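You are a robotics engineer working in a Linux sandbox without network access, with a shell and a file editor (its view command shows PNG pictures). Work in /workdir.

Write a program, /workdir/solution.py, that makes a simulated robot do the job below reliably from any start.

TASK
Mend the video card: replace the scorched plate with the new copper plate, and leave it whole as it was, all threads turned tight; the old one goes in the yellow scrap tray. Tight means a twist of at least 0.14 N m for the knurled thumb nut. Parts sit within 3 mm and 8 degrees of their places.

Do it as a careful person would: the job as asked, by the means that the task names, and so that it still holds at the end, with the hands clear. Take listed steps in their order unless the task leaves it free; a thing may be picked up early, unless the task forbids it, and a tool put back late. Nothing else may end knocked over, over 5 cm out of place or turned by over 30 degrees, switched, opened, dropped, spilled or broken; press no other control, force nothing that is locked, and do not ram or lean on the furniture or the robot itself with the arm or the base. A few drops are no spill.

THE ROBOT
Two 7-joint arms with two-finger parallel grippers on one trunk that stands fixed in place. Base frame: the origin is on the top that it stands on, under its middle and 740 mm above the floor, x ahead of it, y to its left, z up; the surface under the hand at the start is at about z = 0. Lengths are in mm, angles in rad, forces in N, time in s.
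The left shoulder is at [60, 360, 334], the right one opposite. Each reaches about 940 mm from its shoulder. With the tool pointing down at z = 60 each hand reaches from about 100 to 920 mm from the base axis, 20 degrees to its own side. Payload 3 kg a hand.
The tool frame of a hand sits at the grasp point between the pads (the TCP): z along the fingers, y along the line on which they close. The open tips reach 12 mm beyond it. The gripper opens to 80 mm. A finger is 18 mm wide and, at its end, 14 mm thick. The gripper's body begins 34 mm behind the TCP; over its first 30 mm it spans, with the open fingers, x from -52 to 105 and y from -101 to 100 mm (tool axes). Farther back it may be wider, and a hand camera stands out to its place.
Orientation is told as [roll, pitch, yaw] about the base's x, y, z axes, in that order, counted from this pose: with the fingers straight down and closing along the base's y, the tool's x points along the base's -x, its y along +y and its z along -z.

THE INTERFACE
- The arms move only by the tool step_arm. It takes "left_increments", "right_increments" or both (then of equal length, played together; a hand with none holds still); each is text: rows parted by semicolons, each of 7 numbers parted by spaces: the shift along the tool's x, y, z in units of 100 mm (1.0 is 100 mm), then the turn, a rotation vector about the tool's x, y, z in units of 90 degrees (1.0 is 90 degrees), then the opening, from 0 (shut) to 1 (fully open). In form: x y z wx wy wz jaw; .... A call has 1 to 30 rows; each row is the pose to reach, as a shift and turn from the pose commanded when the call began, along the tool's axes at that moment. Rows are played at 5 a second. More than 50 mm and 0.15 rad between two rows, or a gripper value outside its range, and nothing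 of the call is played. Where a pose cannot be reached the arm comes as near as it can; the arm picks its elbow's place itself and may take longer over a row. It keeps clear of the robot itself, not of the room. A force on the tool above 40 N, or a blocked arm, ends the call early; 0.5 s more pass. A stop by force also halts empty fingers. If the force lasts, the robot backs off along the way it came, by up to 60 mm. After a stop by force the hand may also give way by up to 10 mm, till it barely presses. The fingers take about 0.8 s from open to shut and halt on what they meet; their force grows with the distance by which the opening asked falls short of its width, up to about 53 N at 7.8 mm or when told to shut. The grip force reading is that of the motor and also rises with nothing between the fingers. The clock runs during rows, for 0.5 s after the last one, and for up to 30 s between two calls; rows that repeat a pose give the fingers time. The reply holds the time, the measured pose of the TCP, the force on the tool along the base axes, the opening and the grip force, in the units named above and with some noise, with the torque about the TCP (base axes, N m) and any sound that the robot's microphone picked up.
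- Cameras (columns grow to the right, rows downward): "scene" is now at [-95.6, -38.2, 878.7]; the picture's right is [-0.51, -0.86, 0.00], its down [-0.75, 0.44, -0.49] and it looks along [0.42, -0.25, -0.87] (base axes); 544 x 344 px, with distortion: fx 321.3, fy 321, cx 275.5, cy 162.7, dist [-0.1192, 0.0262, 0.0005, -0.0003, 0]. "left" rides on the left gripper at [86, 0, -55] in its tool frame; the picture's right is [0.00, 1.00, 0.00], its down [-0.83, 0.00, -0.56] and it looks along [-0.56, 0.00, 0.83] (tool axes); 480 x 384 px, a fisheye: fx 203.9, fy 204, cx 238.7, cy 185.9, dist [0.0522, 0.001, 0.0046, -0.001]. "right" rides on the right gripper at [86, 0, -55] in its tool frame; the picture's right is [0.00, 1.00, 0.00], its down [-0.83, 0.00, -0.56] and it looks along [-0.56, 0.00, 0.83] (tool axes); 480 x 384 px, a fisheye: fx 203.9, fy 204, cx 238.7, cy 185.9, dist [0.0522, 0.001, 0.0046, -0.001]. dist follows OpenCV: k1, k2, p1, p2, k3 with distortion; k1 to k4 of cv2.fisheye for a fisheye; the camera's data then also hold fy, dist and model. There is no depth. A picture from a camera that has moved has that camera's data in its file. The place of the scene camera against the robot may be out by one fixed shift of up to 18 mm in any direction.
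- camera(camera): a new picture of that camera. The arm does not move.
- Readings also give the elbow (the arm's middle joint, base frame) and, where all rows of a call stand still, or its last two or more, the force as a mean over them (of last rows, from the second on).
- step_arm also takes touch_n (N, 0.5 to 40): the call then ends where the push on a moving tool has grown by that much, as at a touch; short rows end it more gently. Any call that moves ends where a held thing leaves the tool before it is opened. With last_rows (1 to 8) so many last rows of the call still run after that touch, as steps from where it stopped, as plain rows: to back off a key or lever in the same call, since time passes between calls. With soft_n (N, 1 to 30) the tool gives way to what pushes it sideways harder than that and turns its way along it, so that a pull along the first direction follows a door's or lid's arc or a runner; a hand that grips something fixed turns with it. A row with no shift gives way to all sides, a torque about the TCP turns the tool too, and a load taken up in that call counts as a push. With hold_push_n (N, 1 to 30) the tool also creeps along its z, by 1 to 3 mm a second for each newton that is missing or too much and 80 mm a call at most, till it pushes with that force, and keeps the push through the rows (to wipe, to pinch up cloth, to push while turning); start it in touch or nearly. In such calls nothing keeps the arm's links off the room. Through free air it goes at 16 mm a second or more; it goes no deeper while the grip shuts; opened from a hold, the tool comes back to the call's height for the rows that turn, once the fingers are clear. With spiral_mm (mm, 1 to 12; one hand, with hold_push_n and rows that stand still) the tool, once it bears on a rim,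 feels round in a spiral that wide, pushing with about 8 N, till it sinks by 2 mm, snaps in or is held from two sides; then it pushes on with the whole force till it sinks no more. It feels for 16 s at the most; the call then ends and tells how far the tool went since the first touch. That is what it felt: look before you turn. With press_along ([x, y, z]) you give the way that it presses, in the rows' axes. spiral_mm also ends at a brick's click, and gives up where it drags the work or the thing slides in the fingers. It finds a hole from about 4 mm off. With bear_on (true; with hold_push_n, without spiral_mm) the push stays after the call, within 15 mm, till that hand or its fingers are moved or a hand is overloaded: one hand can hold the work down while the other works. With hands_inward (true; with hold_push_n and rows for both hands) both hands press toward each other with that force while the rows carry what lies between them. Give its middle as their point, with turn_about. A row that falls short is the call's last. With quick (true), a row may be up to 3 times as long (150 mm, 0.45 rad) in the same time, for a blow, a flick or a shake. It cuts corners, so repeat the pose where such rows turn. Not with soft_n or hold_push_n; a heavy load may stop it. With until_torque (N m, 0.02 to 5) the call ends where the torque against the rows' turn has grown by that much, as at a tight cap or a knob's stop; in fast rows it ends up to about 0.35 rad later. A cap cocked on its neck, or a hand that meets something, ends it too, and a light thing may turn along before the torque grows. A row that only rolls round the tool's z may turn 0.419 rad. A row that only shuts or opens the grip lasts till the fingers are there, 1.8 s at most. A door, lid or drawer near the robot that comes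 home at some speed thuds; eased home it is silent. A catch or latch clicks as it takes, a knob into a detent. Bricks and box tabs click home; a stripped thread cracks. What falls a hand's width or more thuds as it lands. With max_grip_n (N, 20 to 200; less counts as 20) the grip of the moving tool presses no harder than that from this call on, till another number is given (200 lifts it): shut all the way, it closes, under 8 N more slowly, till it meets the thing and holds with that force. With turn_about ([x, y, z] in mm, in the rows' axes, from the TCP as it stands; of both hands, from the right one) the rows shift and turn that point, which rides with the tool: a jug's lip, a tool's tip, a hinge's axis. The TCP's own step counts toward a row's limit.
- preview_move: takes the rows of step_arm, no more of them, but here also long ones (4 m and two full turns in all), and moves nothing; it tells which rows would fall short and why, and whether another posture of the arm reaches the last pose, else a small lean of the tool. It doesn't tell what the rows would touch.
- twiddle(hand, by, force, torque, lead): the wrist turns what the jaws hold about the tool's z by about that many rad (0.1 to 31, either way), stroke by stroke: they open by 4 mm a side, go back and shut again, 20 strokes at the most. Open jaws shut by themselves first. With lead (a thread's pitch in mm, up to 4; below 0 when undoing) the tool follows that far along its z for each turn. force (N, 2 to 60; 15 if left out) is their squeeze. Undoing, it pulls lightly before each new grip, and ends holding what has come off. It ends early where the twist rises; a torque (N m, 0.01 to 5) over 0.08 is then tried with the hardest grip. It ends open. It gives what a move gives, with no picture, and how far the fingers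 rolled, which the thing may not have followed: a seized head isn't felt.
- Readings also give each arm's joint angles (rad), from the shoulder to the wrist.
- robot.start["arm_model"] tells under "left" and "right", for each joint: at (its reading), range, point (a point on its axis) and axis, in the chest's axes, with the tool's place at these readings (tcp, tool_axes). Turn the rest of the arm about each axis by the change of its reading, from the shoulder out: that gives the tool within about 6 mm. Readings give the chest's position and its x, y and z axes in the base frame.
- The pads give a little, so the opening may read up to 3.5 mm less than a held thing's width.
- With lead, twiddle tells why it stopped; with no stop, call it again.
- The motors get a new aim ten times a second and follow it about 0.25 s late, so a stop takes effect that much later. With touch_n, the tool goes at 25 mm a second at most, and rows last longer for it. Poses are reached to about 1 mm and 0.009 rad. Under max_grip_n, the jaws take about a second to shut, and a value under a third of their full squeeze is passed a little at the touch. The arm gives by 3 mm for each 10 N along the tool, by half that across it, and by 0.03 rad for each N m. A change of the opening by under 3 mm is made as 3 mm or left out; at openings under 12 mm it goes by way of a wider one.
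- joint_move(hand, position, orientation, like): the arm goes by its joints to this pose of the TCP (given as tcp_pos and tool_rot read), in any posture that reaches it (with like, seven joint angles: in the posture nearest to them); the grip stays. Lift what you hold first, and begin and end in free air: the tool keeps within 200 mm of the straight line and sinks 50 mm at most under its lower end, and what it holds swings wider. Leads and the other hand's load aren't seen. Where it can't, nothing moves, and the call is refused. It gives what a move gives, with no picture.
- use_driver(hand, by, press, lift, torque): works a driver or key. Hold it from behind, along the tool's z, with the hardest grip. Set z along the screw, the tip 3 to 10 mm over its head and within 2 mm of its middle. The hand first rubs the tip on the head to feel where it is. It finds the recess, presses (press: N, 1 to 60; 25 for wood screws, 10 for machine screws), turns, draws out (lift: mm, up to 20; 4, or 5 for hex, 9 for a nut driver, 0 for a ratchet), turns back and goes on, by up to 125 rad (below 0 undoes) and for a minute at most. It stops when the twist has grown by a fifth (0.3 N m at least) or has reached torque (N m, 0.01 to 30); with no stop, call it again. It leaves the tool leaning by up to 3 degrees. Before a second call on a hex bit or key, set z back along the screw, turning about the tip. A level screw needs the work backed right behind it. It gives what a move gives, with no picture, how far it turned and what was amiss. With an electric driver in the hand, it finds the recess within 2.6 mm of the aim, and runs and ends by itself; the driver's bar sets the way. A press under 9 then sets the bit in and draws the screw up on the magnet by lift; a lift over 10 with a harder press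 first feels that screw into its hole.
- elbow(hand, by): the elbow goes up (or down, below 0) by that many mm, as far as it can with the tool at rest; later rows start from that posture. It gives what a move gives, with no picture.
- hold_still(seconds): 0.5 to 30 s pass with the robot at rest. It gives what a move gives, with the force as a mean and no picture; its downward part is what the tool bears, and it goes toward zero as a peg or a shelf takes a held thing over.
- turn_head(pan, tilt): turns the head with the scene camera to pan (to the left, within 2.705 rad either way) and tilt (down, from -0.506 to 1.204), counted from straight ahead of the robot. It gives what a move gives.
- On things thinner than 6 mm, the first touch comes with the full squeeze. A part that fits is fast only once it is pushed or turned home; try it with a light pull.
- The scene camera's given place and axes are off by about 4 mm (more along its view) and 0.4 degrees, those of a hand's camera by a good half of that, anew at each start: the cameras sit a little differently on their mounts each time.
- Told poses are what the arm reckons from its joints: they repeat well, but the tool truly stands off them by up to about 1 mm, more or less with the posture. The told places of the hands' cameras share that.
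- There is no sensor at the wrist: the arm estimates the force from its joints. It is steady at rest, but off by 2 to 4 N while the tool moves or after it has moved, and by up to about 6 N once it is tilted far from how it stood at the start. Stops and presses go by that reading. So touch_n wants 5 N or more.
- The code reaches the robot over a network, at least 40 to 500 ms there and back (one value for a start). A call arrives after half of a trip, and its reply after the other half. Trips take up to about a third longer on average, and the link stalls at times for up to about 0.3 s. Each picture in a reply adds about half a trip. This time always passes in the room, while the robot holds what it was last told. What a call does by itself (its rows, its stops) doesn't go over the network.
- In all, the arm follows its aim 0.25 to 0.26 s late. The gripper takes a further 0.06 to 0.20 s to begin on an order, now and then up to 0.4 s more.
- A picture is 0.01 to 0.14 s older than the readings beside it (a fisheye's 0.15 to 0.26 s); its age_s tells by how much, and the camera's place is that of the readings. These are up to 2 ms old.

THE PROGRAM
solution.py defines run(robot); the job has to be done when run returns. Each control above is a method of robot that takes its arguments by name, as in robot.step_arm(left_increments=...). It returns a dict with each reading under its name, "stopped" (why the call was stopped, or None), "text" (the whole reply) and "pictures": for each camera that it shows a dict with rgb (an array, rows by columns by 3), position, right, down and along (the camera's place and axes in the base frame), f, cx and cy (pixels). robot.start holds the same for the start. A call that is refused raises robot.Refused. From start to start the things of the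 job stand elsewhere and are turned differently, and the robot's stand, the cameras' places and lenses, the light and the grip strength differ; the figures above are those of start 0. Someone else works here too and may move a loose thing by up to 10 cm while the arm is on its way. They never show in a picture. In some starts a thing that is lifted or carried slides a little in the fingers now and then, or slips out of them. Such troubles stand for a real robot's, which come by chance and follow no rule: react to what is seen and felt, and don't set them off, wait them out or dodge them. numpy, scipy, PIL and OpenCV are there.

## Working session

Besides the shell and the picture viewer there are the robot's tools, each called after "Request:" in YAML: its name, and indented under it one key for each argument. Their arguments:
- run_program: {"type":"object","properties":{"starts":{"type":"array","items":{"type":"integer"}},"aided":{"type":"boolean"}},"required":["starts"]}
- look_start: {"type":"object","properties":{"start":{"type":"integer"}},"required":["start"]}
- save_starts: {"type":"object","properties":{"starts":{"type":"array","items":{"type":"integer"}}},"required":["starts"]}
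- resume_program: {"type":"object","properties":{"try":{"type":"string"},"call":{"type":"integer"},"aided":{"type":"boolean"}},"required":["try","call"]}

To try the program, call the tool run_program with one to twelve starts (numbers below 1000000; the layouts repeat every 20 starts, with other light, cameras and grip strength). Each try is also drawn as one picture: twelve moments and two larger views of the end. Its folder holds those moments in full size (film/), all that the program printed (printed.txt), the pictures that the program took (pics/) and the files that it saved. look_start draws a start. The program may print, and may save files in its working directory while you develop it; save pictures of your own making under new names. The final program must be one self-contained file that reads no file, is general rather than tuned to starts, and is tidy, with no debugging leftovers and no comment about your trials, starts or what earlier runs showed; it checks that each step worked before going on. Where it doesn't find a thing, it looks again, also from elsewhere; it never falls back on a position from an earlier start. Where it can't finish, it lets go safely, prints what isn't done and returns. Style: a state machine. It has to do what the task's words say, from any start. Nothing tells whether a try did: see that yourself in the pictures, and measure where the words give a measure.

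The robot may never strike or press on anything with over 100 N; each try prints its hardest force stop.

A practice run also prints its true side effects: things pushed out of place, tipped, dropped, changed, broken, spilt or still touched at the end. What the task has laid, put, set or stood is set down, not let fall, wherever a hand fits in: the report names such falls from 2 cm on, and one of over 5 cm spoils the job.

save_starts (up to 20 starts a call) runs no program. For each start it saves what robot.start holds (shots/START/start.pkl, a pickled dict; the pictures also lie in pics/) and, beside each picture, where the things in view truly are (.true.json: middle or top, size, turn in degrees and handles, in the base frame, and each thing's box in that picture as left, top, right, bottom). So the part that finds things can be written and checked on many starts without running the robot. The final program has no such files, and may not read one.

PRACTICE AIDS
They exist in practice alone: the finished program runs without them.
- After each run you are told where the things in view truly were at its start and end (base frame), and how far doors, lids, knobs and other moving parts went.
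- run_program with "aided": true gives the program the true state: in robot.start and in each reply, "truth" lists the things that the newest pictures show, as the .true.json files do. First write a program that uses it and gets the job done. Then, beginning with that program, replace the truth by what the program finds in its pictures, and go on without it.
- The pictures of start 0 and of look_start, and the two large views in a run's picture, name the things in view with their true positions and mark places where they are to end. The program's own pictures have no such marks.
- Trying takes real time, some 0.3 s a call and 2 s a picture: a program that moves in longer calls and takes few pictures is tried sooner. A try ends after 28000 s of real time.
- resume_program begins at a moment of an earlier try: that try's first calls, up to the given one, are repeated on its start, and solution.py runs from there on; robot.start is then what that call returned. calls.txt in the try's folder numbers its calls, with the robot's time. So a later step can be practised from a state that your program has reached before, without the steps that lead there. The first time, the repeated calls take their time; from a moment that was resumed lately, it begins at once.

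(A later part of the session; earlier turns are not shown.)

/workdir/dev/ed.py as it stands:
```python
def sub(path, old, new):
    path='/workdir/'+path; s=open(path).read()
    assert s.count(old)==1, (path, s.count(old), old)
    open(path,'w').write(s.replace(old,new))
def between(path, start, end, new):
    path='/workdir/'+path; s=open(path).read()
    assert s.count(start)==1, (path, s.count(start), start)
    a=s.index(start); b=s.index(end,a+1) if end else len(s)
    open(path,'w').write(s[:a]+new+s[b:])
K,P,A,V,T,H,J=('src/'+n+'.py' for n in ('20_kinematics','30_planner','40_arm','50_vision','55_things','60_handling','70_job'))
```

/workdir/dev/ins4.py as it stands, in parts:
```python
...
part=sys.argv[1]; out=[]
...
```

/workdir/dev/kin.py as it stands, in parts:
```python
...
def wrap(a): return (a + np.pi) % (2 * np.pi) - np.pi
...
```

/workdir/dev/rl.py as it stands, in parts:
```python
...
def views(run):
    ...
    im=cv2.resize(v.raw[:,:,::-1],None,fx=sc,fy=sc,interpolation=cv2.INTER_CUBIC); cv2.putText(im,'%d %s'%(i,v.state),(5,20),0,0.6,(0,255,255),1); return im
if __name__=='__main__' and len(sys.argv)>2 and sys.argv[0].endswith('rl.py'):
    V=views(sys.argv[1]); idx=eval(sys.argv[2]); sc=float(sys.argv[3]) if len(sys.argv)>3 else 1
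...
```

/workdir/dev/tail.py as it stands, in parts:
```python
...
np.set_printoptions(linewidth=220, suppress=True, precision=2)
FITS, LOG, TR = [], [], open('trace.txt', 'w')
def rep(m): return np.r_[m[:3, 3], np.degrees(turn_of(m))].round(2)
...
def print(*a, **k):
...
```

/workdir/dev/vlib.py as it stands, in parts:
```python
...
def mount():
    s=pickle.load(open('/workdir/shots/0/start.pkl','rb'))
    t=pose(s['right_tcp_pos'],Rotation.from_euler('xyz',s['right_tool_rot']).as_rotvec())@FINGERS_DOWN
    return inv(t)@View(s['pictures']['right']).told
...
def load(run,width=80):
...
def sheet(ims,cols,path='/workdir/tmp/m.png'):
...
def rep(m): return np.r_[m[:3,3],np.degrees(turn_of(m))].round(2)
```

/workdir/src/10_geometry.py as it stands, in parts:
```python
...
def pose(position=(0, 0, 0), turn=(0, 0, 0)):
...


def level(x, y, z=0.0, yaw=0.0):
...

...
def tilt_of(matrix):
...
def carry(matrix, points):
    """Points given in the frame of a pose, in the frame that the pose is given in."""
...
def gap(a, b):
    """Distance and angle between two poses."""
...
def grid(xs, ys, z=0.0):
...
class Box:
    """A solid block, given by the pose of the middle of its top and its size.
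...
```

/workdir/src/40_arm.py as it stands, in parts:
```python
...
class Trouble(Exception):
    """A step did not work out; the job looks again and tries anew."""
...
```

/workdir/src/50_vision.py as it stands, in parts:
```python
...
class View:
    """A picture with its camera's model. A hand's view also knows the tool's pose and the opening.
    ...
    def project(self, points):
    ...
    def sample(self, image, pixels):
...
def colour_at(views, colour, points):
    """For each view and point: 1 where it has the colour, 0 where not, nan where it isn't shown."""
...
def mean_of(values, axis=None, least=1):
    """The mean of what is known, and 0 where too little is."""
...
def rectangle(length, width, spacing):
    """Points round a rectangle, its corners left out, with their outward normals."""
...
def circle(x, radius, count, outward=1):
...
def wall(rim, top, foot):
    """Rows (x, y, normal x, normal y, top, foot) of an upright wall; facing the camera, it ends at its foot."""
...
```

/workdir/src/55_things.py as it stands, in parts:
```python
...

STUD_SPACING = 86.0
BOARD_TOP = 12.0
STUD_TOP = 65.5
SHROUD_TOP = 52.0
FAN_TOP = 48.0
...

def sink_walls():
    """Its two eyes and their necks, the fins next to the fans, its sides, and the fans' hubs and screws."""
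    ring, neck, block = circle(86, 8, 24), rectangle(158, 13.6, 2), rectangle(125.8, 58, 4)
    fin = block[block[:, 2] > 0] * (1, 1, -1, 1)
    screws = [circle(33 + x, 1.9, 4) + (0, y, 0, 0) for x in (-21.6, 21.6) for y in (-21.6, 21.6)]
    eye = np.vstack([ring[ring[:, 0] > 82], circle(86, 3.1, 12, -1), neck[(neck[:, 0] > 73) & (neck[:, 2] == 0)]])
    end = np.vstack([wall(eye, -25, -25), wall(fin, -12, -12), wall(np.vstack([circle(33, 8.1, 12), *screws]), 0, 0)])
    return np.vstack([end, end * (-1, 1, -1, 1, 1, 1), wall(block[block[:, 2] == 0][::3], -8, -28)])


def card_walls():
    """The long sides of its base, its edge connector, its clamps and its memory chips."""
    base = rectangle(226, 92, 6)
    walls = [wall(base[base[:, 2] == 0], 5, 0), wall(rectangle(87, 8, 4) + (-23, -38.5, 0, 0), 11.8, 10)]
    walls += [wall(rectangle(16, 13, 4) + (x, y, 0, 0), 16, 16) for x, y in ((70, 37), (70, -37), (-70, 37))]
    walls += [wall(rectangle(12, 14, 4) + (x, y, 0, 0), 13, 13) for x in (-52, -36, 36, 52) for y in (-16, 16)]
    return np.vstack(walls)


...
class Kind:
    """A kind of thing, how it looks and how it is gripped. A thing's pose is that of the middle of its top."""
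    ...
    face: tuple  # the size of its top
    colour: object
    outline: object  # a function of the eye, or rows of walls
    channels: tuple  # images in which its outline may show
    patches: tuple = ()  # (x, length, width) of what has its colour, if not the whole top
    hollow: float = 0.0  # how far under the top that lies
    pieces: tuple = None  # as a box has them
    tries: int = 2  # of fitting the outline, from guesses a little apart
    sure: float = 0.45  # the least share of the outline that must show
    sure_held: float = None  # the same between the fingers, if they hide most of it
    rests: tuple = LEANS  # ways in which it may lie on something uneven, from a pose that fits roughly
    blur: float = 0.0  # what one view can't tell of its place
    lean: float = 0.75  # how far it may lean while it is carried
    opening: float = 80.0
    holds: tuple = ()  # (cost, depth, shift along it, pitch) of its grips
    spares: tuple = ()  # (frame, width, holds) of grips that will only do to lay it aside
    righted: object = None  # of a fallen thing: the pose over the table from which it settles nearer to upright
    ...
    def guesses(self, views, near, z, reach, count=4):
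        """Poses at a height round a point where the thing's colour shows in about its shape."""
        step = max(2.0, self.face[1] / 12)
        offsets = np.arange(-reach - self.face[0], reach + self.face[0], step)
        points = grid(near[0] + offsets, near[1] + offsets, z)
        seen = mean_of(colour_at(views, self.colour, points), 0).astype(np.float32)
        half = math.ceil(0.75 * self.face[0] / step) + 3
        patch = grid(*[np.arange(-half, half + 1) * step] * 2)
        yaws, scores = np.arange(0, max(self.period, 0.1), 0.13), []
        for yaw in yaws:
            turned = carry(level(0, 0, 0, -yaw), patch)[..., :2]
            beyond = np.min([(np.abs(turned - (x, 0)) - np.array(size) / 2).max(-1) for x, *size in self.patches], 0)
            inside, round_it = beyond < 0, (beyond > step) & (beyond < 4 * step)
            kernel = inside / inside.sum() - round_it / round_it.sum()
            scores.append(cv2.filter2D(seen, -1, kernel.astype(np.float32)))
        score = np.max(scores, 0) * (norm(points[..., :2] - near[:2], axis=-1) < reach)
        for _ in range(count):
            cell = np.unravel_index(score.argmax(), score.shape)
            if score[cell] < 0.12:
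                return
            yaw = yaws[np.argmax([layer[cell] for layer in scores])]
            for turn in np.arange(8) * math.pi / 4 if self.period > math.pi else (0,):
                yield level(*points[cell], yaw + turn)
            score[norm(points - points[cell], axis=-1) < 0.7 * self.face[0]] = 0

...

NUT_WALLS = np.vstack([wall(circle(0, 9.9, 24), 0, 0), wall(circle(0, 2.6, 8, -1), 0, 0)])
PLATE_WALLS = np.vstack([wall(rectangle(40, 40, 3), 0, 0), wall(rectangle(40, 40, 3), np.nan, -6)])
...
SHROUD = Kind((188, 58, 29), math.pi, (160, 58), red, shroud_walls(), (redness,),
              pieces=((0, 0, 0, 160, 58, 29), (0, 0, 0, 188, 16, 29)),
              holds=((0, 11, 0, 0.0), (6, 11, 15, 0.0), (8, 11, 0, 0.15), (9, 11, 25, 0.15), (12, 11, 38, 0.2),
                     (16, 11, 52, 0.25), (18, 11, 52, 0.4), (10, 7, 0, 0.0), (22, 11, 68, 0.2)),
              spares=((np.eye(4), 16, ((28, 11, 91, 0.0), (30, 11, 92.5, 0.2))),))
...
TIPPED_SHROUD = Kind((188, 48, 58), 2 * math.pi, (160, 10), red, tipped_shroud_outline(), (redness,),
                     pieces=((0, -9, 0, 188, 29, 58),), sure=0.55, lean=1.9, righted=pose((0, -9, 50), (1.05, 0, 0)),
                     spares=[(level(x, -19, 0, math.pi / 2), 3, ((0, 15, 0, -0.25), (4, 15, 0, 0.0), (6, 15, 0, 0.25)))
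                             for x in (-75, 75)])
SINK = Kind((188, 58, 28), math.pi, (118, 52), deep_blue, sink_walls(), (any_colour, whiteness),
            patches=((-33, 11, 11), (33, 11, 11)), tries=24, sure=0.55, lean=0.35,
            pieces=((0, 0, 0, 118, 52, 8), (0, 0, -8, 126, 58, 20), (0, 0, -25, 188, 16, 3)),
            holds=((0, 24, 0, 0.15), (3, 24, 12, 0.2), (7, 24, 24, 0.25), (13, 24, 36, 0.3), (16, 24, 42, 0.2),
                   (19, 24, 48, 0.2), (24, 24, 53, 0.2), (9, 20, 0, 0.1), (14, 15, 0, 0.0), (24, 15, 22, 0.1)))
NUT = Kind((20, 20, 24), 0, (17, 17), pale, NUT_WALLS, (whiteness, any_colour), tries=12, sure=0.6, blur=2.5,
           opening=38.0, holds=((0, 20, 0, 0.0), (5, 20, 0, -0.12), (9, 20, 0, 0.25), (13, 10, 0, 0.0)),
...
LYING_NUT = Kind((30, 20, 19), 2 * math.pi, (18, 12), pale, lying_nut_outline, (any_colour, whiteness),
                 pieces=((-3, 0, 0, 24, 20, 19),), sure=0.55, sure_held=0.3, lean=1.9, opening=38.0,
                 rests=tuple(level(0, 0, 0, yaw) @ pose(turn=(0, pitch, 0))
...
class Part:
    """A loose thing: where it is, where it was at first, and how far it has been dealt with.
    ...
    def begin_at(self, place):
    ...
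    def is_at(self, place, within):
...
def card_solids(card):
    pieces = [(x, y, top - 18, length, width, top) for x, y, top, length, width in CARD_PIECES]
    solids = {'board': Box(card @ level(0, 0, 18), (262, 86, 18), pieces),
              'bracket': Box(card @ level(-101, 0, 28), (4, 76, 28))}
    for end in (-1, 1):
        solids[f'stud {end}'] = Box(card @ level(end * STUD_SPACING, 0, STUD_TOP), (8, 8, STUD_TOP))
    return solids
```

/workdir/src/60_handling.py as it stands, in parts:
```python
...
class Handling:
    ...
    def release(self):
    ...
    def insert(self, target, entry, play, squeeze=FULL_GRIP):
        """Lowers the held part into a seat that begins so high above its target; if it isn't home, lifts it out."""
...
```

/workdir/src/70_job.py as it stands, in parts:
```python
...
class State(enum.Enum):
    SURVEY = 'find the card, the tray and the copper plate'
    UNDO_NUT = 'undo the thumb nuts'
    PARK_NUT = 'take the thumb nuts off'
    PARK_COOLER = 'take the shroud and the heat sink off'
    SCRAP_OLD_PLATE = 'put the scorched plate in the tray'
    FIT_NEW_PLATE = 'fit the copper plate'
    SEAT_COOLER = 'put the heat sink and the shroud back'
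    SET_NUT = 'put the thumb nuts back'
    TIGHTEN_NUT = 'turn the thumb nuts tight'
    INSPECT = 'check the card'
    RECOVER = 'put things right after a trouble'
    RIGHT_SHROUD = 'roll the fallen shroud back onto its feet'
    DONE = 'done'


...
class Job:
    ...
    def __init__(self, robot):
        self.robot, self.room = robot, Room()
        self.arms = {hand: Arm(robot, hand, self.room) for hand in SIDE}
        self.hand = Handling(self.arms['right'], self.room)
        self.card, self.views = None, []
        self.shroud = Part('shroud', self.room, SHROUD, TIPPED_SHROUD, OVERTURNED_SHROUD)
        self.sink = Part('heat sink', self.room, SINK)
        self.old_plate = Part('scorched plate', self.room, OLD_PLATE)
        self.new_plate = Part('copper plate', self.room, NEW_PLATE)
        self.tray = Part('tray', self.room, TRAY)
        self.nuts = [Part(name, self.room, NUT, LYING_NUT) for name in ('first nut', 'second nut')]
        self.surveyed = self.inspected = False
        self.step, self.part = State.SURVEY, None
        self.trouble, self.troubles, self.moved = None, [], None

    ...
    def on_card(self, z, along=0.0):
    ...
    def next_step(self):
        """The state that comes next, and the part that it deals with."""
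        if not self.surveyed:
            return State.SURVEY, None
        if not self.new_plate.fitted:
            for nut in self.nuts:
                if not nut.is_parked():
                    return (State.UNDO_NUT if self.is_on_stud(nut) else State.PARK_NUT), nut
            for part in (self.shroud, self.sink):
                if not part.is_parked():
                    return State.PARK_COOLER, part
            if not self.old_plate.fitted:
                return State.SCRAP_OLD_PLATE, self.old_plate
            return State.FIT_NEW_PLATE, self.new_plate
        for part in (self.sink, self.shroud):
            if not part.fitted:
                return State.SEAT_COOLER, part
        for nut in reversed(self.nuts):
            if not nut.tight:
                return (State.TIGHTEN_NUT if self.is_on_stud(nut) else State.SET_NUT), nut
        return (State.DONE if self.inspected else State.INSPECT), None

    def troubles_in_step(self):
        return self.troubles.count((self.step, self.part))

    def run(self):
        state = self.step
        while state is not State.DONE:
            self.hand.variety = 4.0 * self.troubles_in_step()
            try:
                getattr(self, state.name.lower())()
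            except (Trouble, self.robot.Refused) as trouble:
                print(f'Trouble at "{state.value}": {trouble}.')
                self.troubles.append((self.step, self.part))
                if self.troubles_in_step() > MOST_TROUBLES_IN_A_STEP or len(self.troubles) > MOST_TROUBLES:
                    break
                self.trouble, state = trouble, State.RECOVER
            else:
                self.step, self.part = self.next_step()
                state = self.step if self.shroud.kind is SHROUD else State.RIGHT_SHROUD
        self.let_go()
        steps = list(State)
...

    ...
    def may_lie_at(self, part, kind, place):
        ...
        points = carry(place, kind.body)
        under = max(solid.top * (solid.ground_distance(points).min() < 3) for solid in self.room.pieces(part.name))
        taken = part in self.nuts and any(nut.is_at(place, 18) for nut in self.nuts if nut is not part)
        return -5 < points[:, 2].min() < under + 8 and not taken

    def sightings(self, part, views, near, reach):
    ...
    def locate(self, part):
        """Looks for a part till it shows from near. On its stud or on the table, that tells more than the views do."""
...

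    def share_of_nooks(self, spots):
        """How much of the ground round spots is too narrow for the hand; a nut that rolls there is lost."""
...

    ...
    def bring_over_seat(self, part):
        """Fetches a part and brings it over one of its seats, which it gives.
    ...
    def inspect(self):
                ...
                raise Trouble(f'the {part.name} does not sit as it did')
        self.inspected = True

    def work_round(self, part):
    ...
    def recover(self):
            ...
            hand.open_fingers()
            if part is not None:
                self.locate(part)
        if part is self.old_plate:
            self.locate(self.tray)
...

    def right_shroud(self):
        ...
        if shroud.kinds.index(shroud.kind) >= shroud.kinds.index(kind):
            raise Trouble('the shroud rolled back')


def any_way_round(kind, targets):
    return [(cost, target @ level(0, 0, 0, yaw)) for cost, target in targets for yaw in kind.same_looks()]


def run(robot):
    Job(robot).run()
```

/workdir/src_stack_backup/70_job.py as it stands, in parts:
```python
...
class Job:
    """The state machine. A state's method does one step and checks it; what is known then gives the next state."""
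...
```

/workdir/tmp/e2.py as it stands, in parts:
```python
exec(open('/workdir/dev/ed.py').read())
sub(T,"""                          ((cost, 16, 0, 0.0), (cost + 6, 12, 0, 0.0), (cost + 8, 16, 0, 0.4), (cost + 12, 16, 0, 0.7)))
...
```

View /workdir/tmp/m.png

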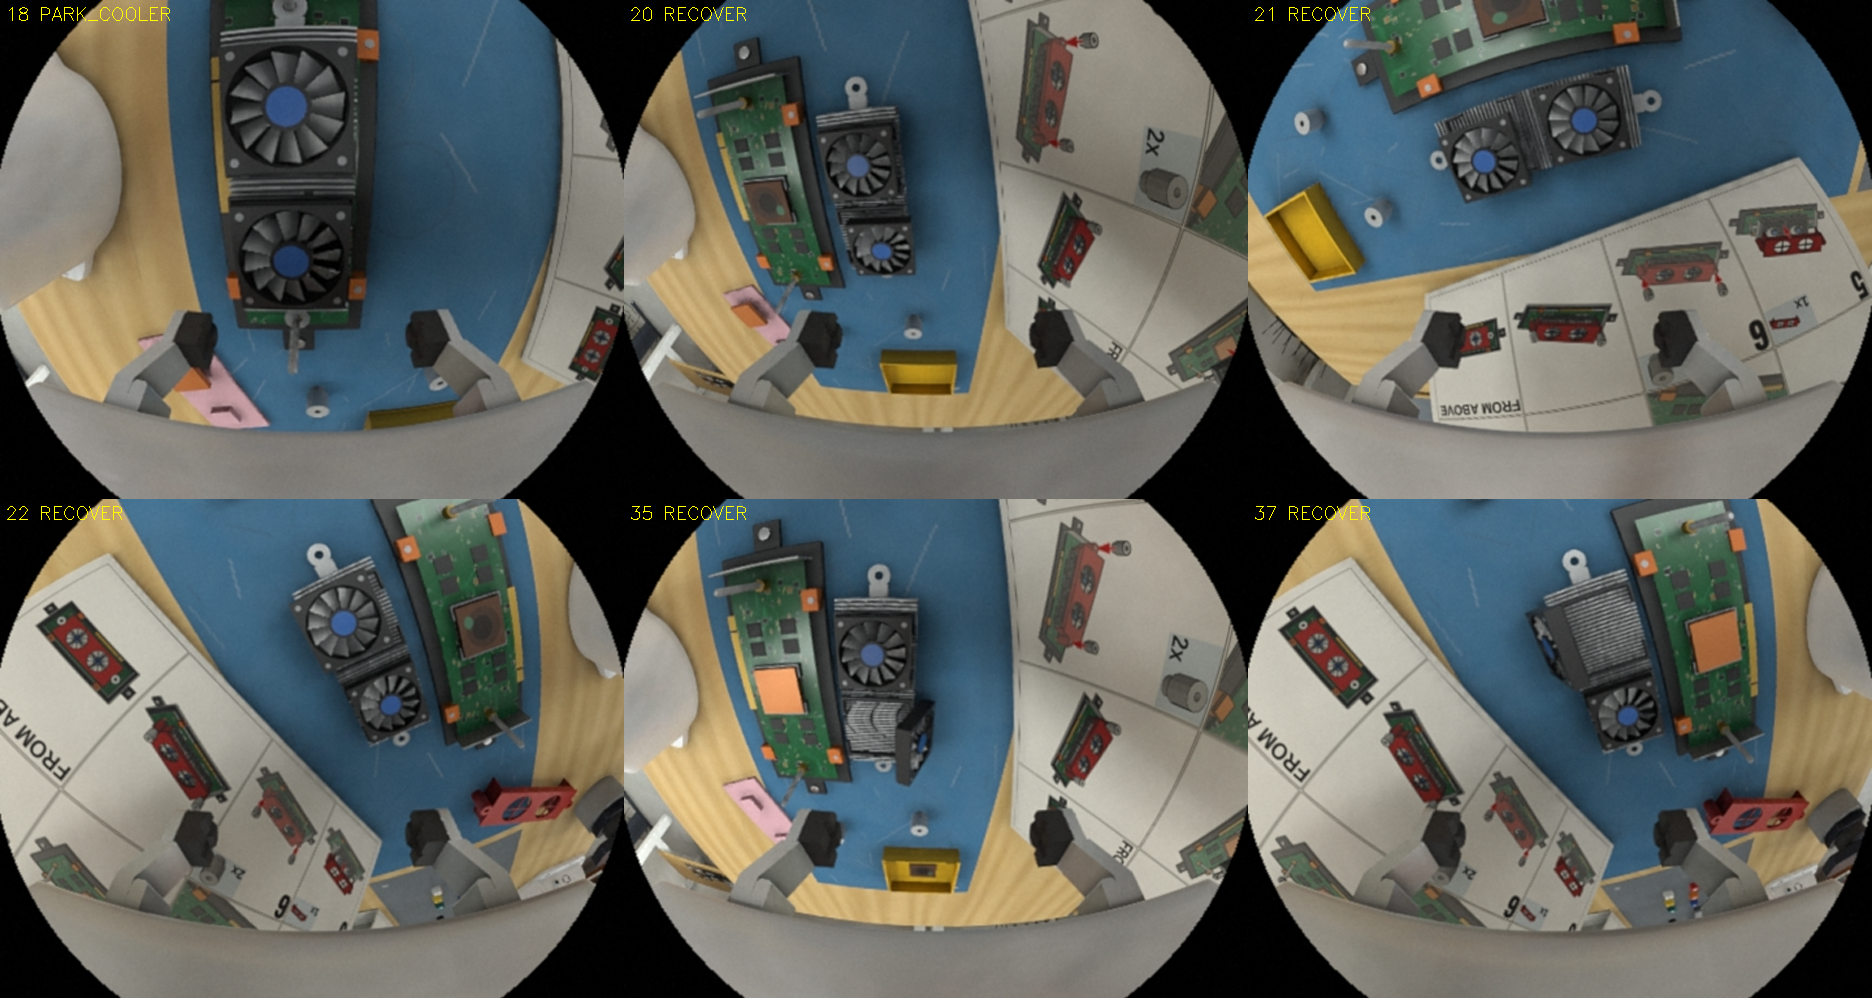

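```bash
cd /workdir; cat src/10_geometry.py; ls runs/*/log.pkl | tr '\n' ' '
```

```text
"""Mends a video card: swaps the scorched plate under its cooler for the new copper plate.

Lengths are in mm, angles in rad, forces in N. A pose is a 4 x 4 matrix in the base frame.
"""
import contextlib
import copy
import dataclasses
import enum
import itertools
import math

import cv2
import numpy as np
from scipy.sparse.csgraph import dijkstra
from scipy.spatial.transform import Rotation

# ----------------------------------------------------------------------------- geometry

FINGERS_DOWN = np.diag([-1.0, 1.0, -1.0, 1.0])
inv = np.linalg.inv
norm = np.linalg.norm


def wrap(angle, period=2 * math.pi):
    return (angle + period / 2) % period - period / 2


def pose(position=(0, 0, 0), turn=(0, 0, 0)):
    matrix = np.eye(4)
    matrix[:3, :3] = Rotation.from_rotvec(np.asarray(turn, float)).as_matrix()
    matrix[:3, 3] = position
    return matrix


def level(x, y, z=0.0, yaw=0.0):
    return pose((x, y, z), (0, 0, yaw))


def shifted(matrix, x=0.0, y=0.0, z=0.0):
    return level(x, y, z) @ matrix


def at_height(matrix, z):
    return shifted(matrix, z=z - matrix[2, 3])


def yaw_of(matrix):
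    return math.atan2(matrix[1, 0], matrix[0, 0])


def tilt_of(matrix):
    return math.acos(min(1.0, abs(matrix[2, 2])))


def turn_of(matrix):
    return Rotation.from_matrix(matrix[:3, :3]).as_rotvec()


def carry(matrix, points):
    """Points given in the frame of a pose, in the frame that the pose is given in."""
    return np.asarray(points, float) @ matrix[:3, :3].T + matrix[:3, 3]


def carry_each(matrices, points):
    return np.array([carry(matrix, points) for matrix in matrices])


def gap(a, b):
    """Distance and angle between two poses."""
    between = inv(a) @ b
    return norm(between[:3, 3]), norm(turn_of(between))


def blend(a, b, share):
    between = inv(a) @ b
    return a @ pose(between[:3, 3] * share, turn_of(between) * share)


def densify(path, step, turn_step):
    """The poses after the first along a path, no more than a step apart."""
    poses = []
    for a, b in zip(path, path[1:]):
        distance, angle = gap(a, b)
        count = max(1, math.ceil(distance / step - 1e-6), math.ceil(angle / turn_step - 1e-6))
        poses += [blend(a, b, i / count) for i in range(1, count + 1)]
    return poses


def grid(xs, ys, z=0.0):
    return np.stack(np.broadcast_arrays(*np.meshgrid(xs, ys), z), -1)


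class Box:
    """A solid block, given by the pose of the middle of its top and its size.

    Its pieces (x, y, z, length, width, height), smaller blocks in its frame, give its shape more closely.
    """

    def __init__(self, top, size, pieces=None):
        self.half = np.array(size, float) / 2
        self.to_box = inv(top @ level(0, 0, -self.half[2]))
        self.top = top[2, 3] + np.abs(top[2, :2]) @ self.half[:2]
        self.pieces = [self] if pieces is None else [Box(top @ level(*piece[:3]), piece[3:]) for piece in pieces]

    def distance(self, points):
        beyond = np.abs(carry(self.to_box, points)) - self.half
        return norm(np.maximum(beyond, 0), axis=-1) + np.minimum(beyond.max(-1), 0)

    def ground_distance(self, points):
        return norm(np.maximum(np.abs(carry(self.to_box, points)[..., :2]) - self.half[:2], 0), axis=-1)


runs/004_start7/log.pkl runs/005_start7/log.pkl runs/006_start7/log.pkl runs/007_start11/log.pkl runs/007_start7/log.pkl runs/009_start12/log.pkl runs/009_start5/log.pkl runs/009_start7/log.pkl runs/009_start8/log.pkl runs/010_start27/log.pkl runs/010_start32/log.pkl runs/011_start32/log.pkl runs/012_start32/log.pkl runs/013_start0/log.pkl runs/013_start11/log.pkl runs/013_start13/log.pkl runs/013_start15/log.pkl runs/013_start16/log.pkl runs/013_start17/log.pkl runs/013_start18/log.pkl runs/013_start19/log.pkl runs/013_start4/log.pkl runs/013_start5/log.pkl runs/014_start18/log.pkl runs/015_start4/log.pkl runs/015_start5/log.pkl runs/016_start0/log.pkl runs/016_start13/log.pkl runs/016_start15/log.pkl runs/016_start19/log.pkl runs/016_start4/log.pkl runs/016_start5/log.pkl runs/017_start0/log.pkl runs/017_start15/log.pkl runs/017_start16/log.pkl runs/017_start18/log.pkl runs/018_start0/log.pkl runs/018_start1/log.pkl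 runs/019_start0/log.pkl runs/020_start0/log.pkl runs/021_start0/log.pkl runs/022_start0/log.pkl runs/022_start5/log.pkl runs/023_start0/log.pkl runs/023_start5/log.pkl runs/024_start9/log.pkl runs/025_start13/log.pkl runs/025_start19/log.pkl runs/025_start5/log.pkl runs/025_start6/log.pkl runs/026_start20/log.pkl runs/026_start23/log.pkl runs/026_start24/log.pkl runs/026_start28/log.pkl runs/026_start29/log.pkl runs/026_start31/log.pkl runs/026_start33/log.pkl runs/026_start36/log.pkl runs/026_start37/log.pkl runs/026_start38/log.pkl runs/026_start39/log.pkl runs/026_start47/log.pkl runs/027_start0/log.pkl runs/027_start1/log.pkl runs/027_start11/log.pkl runs/027_start13/log.pkl runs/027_start14/log.pkl runs/027_start17/log.pkl runs/027_start18/log.pkl runs/027_start2/log.pkl runs/028_start31/log.pkl runs/029_start40/log.pkl runs/029_start41/log.pkl runs/029_start44/log.pkl runs/029_start45/log.pkl runs/029_start51/log.pkl runs/029_start53/log.pkl runs/029_start54/log.pkl runs/029_start56/log.pkl runs/029_start57/log.pkl runs/029_start58/log.pkl runs/029_start59/log.pkl runs/031_start0/log.pkl runs/031_start1/log.pkl runs/031_start12/log.pkl runs/031_start19/log.pkl runs/031_start2/log.pkl runs/031_start4/log.pkl runs/031_start5/log.pkl runs/031_start78/log.pkl runs/031_start8/log.pkl runs/032_start100/log.pkl runs/032_start102/log.pkl runs/032_start104/log.pkl runs/032_start107/log.pkl runs/032_start111/log.pkl runs/032_start113/log.pkl runs/032_start116/log.pkl runs/032_start118/log.pkl runs/032_start119/log.pkl runs/033_start1/log.pkl runs/033_start100/log.pkl runs/033_start102/log.pkl runs/033_start104/log.pkl runs/033_start105/log.pkl runs/033_start111/log.pkl runs/033_start15/log.pkl runs/033_start16/log.pkl runs/033_start6/log.pkl runs/034_start104/log.pkl runs/034_start105/log.pkl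 runs/034_start12/log.pkl runs/034_start13/log.pkl runs/034_start19/log.pkl runs/034_start7/log.pkl runs/034_start9/log.pkl runs/036_start120/log.pkl runs/036_start121/log.pkl runs/036_start122/log.pkl runs/036_start123/log.pkl runs/036_start125/log.pkl runs/036_start130/log.pkl runs/036_start131/log.pkl runs/036_start135/log.pkl runs/036_start138/log.pkl runs/036_start139/log.pkl runs/039_start109/log.pkl runs/039_start118/log.pkl runs/039_start119/log.pkl runs/039_start122/log.pkl runs/039_start124/log.pkl runs/039_start125/log.pkl runs/039_start130/log.pkl runs/039_start131/log.pkl runs/039_start135/log.pkl runs/039_start136/log.pkl runs/039_start139/log.pkl runs/040_start107/log.pkl runs/040_start111/log.pkl runs/040_start122/log.pkl runs/040_start124/log.pkl runs/040_start125/log.pkl runs/040_start130/log.pkl runs/040_start136/log.pkl runs/040_start54/log.pkl runs/040_start57/log.pkl runs/041_start106/log.pkl runs/041_start107/log.pkl runs/041_start109/log.pkl runs/041_start113/log.pkl runs/041_start118/log.pkl runs/041_start119/log.pkl runs/041_start122/log.pkl runs/041_start124/log.pkl runs/041_start125/log.pkl runs/041_start130/log.pkl runs/041_start135/log.pkl runs/041_start136/log.pkl runs/042_start107/log.pkl runs/042_start113/log.pkl runs/042_start118/log.pkl runs/042_start119/log.pkl runs/042_start122/log.pkl runs/042_start124/log.pkl runs/042_start125/log.pkl runs/042_start130/log.pkl runs/042_start131/log.pkl runs/042_start135/log.pkl runs/043_start106/log.pkl runs/044_start106/log.pkl runs/045_start1/log.pkl runs/046_start119/log.pkl runs/046_start131/log.pkl runs/046_start135/log.pkl runs/046_start140/log.pkl runs/046_start141/log.pkl runs/046_start143/log.pkl runs/046_start148/log.pkl runs/046_start149/log.pkl runs/046_start152/log.pkl runs/046_start154/log.pkl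 
```

```bash
cd /workdir; export OMP_NUM_THREADS=1; cat > tmp/f1.py <<'E'
exec(open('/workdir/dev/rl.py').read())
V=views('046_start131')
def top(v,c,z,yaw,half=50,s=0.2):
    o=np.arange(-half,half,s); g=carry(level(*c,z,yaw),grid(o,-o))
    return v.sample(v.raw.astype(np.float32),v.project(g)).clip(0,255).astype(np.uint8)[:,:,::-1].copy()
ims=[top(V[18],(245,-347),48,0),top(V[21],(346,-421),32,0),top(V[37],(329,-414),20,math.radians(-2)),top(V[-1],(245,-347),48,0),top(V[-2],(245,-347),48,0),top(V[-3],(245,-413),48,0)]
ims=[(255*(i/255.)**0.6).astype(np.uint8) for i in ims]
sheet(ims,3)
E
python3 tmp/f1.py
```

```text
(no output)
```

View /workdir/tmp/m.png

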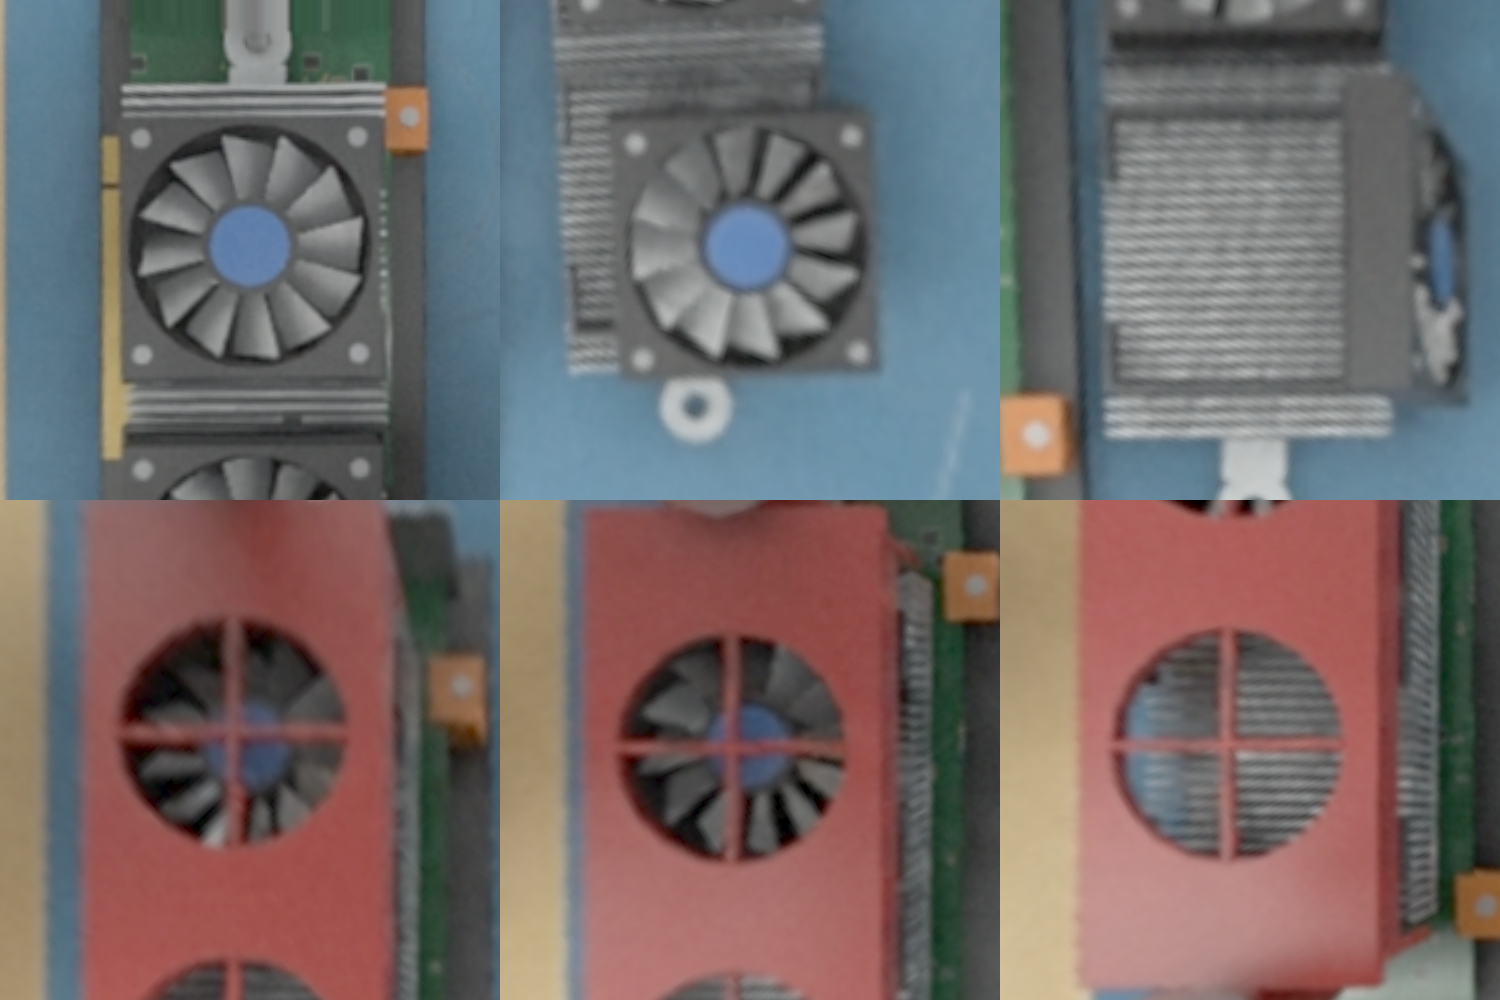

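```bash
cd /workdir; export OMP_NUM_THREADS=1; cat > tmp/e3.py <<'E'
exec(open('/workdir/dev/ed.py').read())
between(T,"def sink_walls():","def card_walls():",'''def fan_walls():
    """Its hub and its screws."""
    screws = [circle(x, 1.9, 4) + (0, y, 0, 0) for x in (-21.6, 21.6) for y in (-21.6, 21.6)]
    return wall(np.vstack([circle(0, 8.1, 12), *screws]), 0, 0)


def sink_walls():
    """Its two eyes and their necks, the fans and the fins next to them, and its sides."""
    ring, neck, block = circle(86, 8, 24), rectangle(158, 13.6, 2), rectangle(125.8, 58, 4)
    fin = block[block[:, 2] > 0] * (1, 1, -1, 1)
    eye = np.vstack([ring[ring[:, 0] > 82], circle(86, 3.1, 12, -1), neck[(neck[:, 0] > 73) & (neck[:, 2] == 0)]])
    end = np.vstack([wall(eye, -25, -25), wall(fin, -12, -12), fan_walls() + (FAN_SPACING, 0, 0, 0, 0, 0)])
    return np.vstack([end, end * (-1, 1, -1, 1, 1, 1), wall(block[block[:, 2] == 0][::3], -8, -28)])


''')
sub(T,"STUD_SPACING = 86.0\n","STUD_SPACING = 86.0\nFAN_SPACING = 33.0\nFAN_RECESS = 4.0\n")
sub(T,"    sure: float = 0.45 ","    spins: int = 1  # of each guess, if its colour doesn't tell how it is turned\n    sure: float = 0.45 ")
sub(T,"for turn in np.arange(8) * math.pi / 4 if self.period > math.pi else (0,):","for turn in np.arange(self.spins) * self.period / self.spins:")
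sub(T,"""pieces=((0, -9, 0, 188, 29, 58),), sure=0.55, lean=1.9, righted=pose((0, -9, 50), (1.05, 0, 0)),
""","""pieces=((0, -9, 0, 188, 29, 58),), spins=8, sure=0.55, lean=1.9,
                     righted=pose((0, -9, 50), (1.05, 0, 0)),
""")
sub(T,"pieces=((-3, 0, 0, 24, 20, 19),), sure=0.55,","pieces=((-3, 0, 0, 24, 20, 19),), spins=8, sure=0.55,")
sub(T,"""            pieces=((0, 0, 0, 118, 52, 8), (0, 0, -8, 126, 58, 20), (0, 0, -25, 188, 16, 3)),
""","""            pieces=((-33, 0, 0, 52, 52, 8), (33, 0, 0, 52, 52, 8), (0, 0, -8, 126, 58, 20), (0, 0, -25, 188, 16, 3)),
""")
sub(T,"NUT = Kind((20, 20, 24)","""FAN = Kind((52, 52, 12), math.pi / 2, (52, 52), deep_blue, np.vstack([fan_walls(), wall(rectangle(52, 52, 8), 0, np.nan)]),
           (any_colour,), patches=((0, 11, 11),), tries=3, spins=6, sure=0.65, opening=64.0,
           holds=((0, 7, 0, 0.0), (5, 7, 0, 0.2), (10, 7, 0, 0.4), (14, 7, 10, 0.2), (18, 7, 10, 0.4)))
NUT = Kind((20, 20, 24)""")
E
python3 tmp/e3.py; cat > dev/fans.py <<'E'
exec(open('/workdir/dev/rl.py').read().split("if __name__=='__main__'")[0])
import glob,time
def hubshare(V,place):
    return float(mean_of(colour_at(V,deep_blue,carry(place,grid(*[np.linspace(-5.5,5.5,8)]*2)))))
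out=[]
for f in sorted(glob.glob('/workdir/runs/0[34][0-9]_*/log.pkl')):
    run=f.split('/')[-2]
    if run[:3] in('041','043','044','045','034'): continue
    if 'INSPECT' not in open(f.replace('log.pkl','trace.txt')).read(): continue
    L=pickle.load(open(f,'rb')); L=[l for l in L if l['state']=='INSPECT'][-4:]
    if L[0].get('white') is None: continue
    V=[View(l['pic'],l['shift'],l['tool'],l['width'],l['white']) for l in L]
    s=[t for l in L for t in l['truth'] if 'shroud' in t['name']][0]
    c=level(*s['centre'][:2],48,math.radians(s['yaw']))
    print(run,len(V),[round(hubshare(V,c@level(x,0)),2) for x in (-33,33)],flush=True)
E
timeout 550 python3 dev/fans.py | paste - - - 
```

```text
031_start19 4 [0.26, 0.2]	031_start2 2 [0.26, 0.27]	031_start78 2 [0.28, 0.23]
033_start100 2 [0.23, 0.23]	033_start102 2 [0.21, 0.17]	033_start105 4 [0.24, 0.27]
033_start111 2 [0.17, 0.2]	033_start16 4 [0.19, 0.25]	033_start6 4 [0.19, 0.27]
036_start120 2 [0.24, 0.27]	036_start121 2 [0.19, 0.21]	036_start122 2 [0.17, 0.27]
036_start123 2 [0.21, 0.23]	036_start125 4 [0.22, 0.21]	036_start130 2 [0.33, 0.33]
036_start131 2 [0.25, 0.16]	036_start135 2 [0.27, 0.27]	036_start138 2 [0.23, 0.26]
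036_start139 4 [0.29, 0.32]	039_start109 4 [0.28, 0.25]	039_start118 2 [0.18, 0.23]
039_start119 4 [0.22, 0.26]	039_start122 2 [0.24, 0.28]	039_start124 4 [0.23, 0.2]
039_start125 4 [0.23, 0.19]	039_start130 2 [0.36, 0.33]	039_start131 2 [0.26, 0.25]
039_start135 2 [0.27, 0.24]	039_start136 4 [0.22, 0.26]	039_start139 4 [0.33, 0.28]
040_start107 4 [0.22, 0.22]	040_start111 2 [0.18, 0.23]	040_start122 2 [0.17, 0.26]
040_start124 4 [0.26, 0.25]	040_start125 4 [0.3, 0.23]	040_start130 2 [0.32, 0.3]
040_start136 4 [0.21, 0.22]	040_start54 4 [0.23, 0.28]	040_start57 2 [0.21, 0.17]
042_start107 4 [0.24, 0.24]	042_start113 2 [0.17, 0.19]	042_start118 2 [0.28, 0.29]
042_start119 4 [0.26, 0.27]	042_start122 2 [0.25, 0.28]	042_start124 4 [0.21, 0.22]
042_start125 4 [0.26, 0.21]	042_start130 2 [0.31, 0.34]	042_start131 2 [0.26, 0.25]
042_start135 2 [0.19, 0.28]	046_start119 4 [0.26, 0.27]	046_start131 2 [0.26, 0.0]
046_start135 2 [0.24, 0.27]	046_start140 2 [0.18, 0.18]	046_start141 2 [0.19, 0.28]
046_start143 2 [0.18, 0.19]	046_start149 4 [0.24, 0.25]	046_start152 4 [0.3, 0.23]
046_start154 4 [0.27, 0.2]		
```

```bash
cd /workdir; export OMP_NUM_THREADS=1; cat > tmp/e4.py <<'E'
exec(open('/workdir/dev/ed.py').read())
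between(T,"FAN = Kind(","NUT = Kind((20, 20, 24)",'''FAN = Kind((52, 52, 12), math.pi / 2, (52, 52), deep_blue, FAN_WALLS, (any_colour,), patches=((0, 11, 11),),
           tries=3, spins=6, sure=0.65, opening=64.0,
           holds=((0, 6, 0, 0.0), (5, 6, 0, 0.2), (10, 6, 0, 0.4), (14, 6, 10, 0.2), (18, 6, 10, 0.4)))
FAN.grips = [(cost, grip) for cost, grip in FAN.grips if abs(grip[1, 1]) > 0.9]  # no finger fits between the fans
''')
sub(T,"NUT_WALLS = np.vstack(","FAN_WALLS = np.vstack([fan_marks(), wall(rectangle(52, 52, 8), 0, np.nan)])\nNUT_WALLS = np.vstack(")
sub(T,"def fan_walls():","def fan_marks():")
sub(T,"fan_walls() + (FAN","fan_marks() + (FAN")
sub(J,"""    DONE = 'done'
""","""    REFIT_FANS = 'see that the fans sit in the heat sink'
    DONE = 'done'
""")
sub(J,"""        self.surveyed = self.inspected = False
""","""        self.fans = [Part(name, self.room, FAN) for name in ('first fan', 'second fan')]
        self.surveyed = self.inspected = self.sink_jolted = False
""")
sub(J,"""    def troubles_in_step(self):
""",'''    def next_state(self):
        """What a fall has upset is put right before the next step."""
        if self.shroud.kind is not SHROUD:
            return State.RIGHT_SHROUD
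        return State.REFIT_FANS if self.sink_jolted and tilt_of(self.sink.place) < 0.04 else self.step

    def troubles_in_step(self):
''')
sub(J,"state = self.step if self.shroud.kind is SHROUD else State.RIGHT_SHROUD","state = self.next_state()")
sub(J,'''"""The state that comes next, and the part that it deals with."""''','''"""The step of the job that comes next, and the part that it deals with."""''')
sub(J,"""        taken = part in self.nuts and any(nut.is_at(place, 18) for nut in self.nuts if nut is not part)
        return -5 < points[:, 2].min() < under + 8 and not taken
""","""        twins = [twin for twin in self.nuts + self.fans if twin.kinds == part.kinds and twin is not part]
        return -5 < points[:, 2].min() < under + 8 and not any(twin.is_at(place, 18) for twin in twins)
""")
sub(J,"""            if part is not None:
                self.locate(part)
""","""            self.sink_jolted |= part is self.sink
            if part is not None:
                self.locate(part)
""")
sub(J,"""        self.inspected = True
""","""        for end in (-1, 1):
            hub = carry(self.on_card(FAN_TOP, end * FAN_SPACING), grid(*[np.linspace(-5.5, 5.5, 8)] * 2))
            if mean_of(colour_at(views, deep_blue, hub)) < 0.04:
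                raise Trouble('a fan does not show under the shroud')
        self.inspected = True
""")
sub(J,"""    def share_of_nooks(self""",'''    def stray_fans(self):
        """Looks at the heat sink, in which the fans lie loose; gives those that are out of their places."""
        self.locate(self.sink)
        for fan, end in zip(self.fans, (-1, 1)):
            fan.place = fan.home = self.sink.place @ level(end * FAN_SPACING, 0)
        for fan in self.fans:
            self.locate(fan)
            if fan.is_at(fan.home, 3):
                del self.room.low[fan.name]
        return [fan for fan in self.fans if fan.name in self.room.low]

    def share_of_nooks(self''')
sub(J,"""            raise Trouble('the shroud rolled back')
""","""            raise Trouble('the shroud rolled back')

    def refit_fans(self):
        strays = self.stray_fans()
        for fan in strays:
            without_fan = np.delete(SINK.pieces, self.fans.index(fan), 0)
            self.part, self.room.low[self.sink.name] = fan, Box(self.sink.place, SINK.size, without_fan)
            self.hand.insert(self.bring_over_seat(fan), FAN_RECESS, 1.5)
            self.hand.release()
        if strays and self.stray_fans():
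            raise Trouble('a fan does not sit in its place')
        self.sink_jolted = False
""")
E
python3 tmp/e4.py; cat > dev/fans2.py <<'E'
exec(open('/workdir/dev/rl.py').read().split("if __name__=='__main__'")[0])
import time
class Bot:
    class Refused(Exception): pass
    start=pickle.load(open('/workdir/shots/0/start.pkl','rb'))
def test(run,idx):
    V=views(run); V=[V[i] for i in idx]
    job=Job(Bot); job.hand.look_round=lambda *a:V
    T=V[0].truth; s=[t for t in T if 'sink' in t['name']][0]
    job.card=level(*s['centre'][:2])
    job.sink.begin_at(level(*s['centre'][:2],s['centre'][2]+18,math.radians(s['yaw'])))
    _fit=Kind.fit; Q=[]
    def fit(k,*a,**kw):
        r=_fit(k,*a,**kw)
        if k is FAN: Q.append((round(r[1],2),*rep(r[0])[[0,1,2,5]].round()))
        return r
    Kind.fit=fit; t0=time.time()
    try: st=[f.name for f in job.stray_fans()]
    except Trouble as e: st=e
    Kind.fit=_fit
    print(run,idx,st,[rep(f.place) for f in job.fans if f.place is not None],[round(gap(f.place,f.home)[0],1) for f in job.fans if f.place is not None],[(t['centre'],t['yaw'],t['tilt']) for t in T if t['name'].endswith('fan')],'%.0fs'%(time.time()-t0))
    seen=[]
    for q in sorted(set(Q),reverse=True):
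        if all(math.dist(q[1:4],p[1:4])>3 or abs(wrap(q[4]-p[4],90))>4 for p in seen): seen.append(q)
    print('    ',np.array(seen[:6]).tolist(),flush=True)
for a in sys.argv[1:]:
    r,i=a.split(':'); test(r,eval(i))
E
grep -l "sink.*slipped\|RECOVER heat sink" runs/0[34]*/trace.txt | while read f; do [ -f $(dirname $f)/log.pkl ] && { echo $f; grep -A25 "RECOVER heat sink" $f | grep -o "picture [0-9]*" | tr '\n' ' '; echo; }; done; python3 dev/fans2.py 046_start131:[20,21,22,23] 046_start131:[35,36,37,38] 046_start131:[20,22]
```

```text
runs/031_start0/trace.txt
picture 22 picture 23 picture 24 picture 25 picture 27 picture 28 picture 29 picture 30 picture 32 picture 33 picture 34 picture 35 picture 37 picture 38 picture 39 picture 40 
runs/031_start1/trace.txt

runs/031_start12/trace.txt

runs/031_start19/trace.txt
picture 36 picture 37 picture 38 picture 39 
runs/031_start4/trace.txt
picture 20 picture 21 picture 22 picture 23 picture 32 picture 33 picture 34 picture 35 picture 44 picture 45 picture 46 picture 47 picture 55 picture 56 picture 57 picture 58 
runs/031_start5/trace.txt
picture 23 picture 24 picture 25 picture 26 picture 38 picture 39 picture 40 picture 41 
runs/031_start8/trace.txt
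picture 34 picture 35 picture 36 picture 37 picture 39 picture 40 picture 41 picture 42 picture 44 picture 45 picture 46 picture 47 picture 49 picture 50 picture 51 picture 52 
runs/033_start1/trace.txt

runs/033_start102/trace.txt

runs/034_start13/trace.txt

runs/034_start19/trace.txt

runs/034_start7/trace.txt
picture 31 picture 32 picture 33 picture 34 
runs/034_start9/trace.txt

runs/036_start138/trace.txt
picture 20 
runs/039_start118/trace.txt
picture 29 picture 30 picture 31 picture 32 
runs/039_start136/trace.txt

runs/040_start107/trace.txt

runs/040_start122/trace.txt
picture 32 picture 33 
runs/042_start125/trace.txt

runs/046_start131/trace.txt
picture 20 picture 21 picture 22 picture 23 picture 35 picture 36 picture 37 picture 38 Traceback (most recent call last):
  File "/workdir/dev/fans2.py", line 27, in <module>
    r,i=a.split(':'); test(r,eval(i))
                      ~~~~^^^^^^^^^^^
  File "/workdir/dev/fans2.py", line 18, in test
    try: st=[f.name for f in job.stray_fans()]
                             ~~~~~~~~~~~~~~^^
  File "/workdir/src/70_job.py", line 283, in stray_fans
    self.locate(self.sink)
    ~~~~~~~~~~~^^^^^^^^^^^
  File "/workdir/src/70_job.py", line 263, in locate
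    for kind, found in self.sightings(part, views, near, 70)[:1]:
                       ~~~~~~~~~~~~~~^^^^^^^^^^^^^^^^^^^^^^^
  File "/workdir/src/70_job.py", line 247, in sightings
    if not any(fit[1] > CLEAR_FIT - 0.05 for fit in plausible(fits)):
                                                    ~~~~~~~~~^^^^^^
  File "/workdir/src/70_job.py", line 237, in plausible
    return [fit for fit in fits if fit[1] > fit[2].sure and self.may_lie_at(part, *fit[2:])]
                                                            ~~~~~~~~~~~~~~~^^^^^^^^^^^^^^^^
  File "/workdir/src/70_job.py", line 219, in may_lie_at
    under = max(solid.top * (solid.ground_distance(points).min() < 3) for solid in self.room.pieces(part.name))
ValueError: max() iterable argument is empty
```

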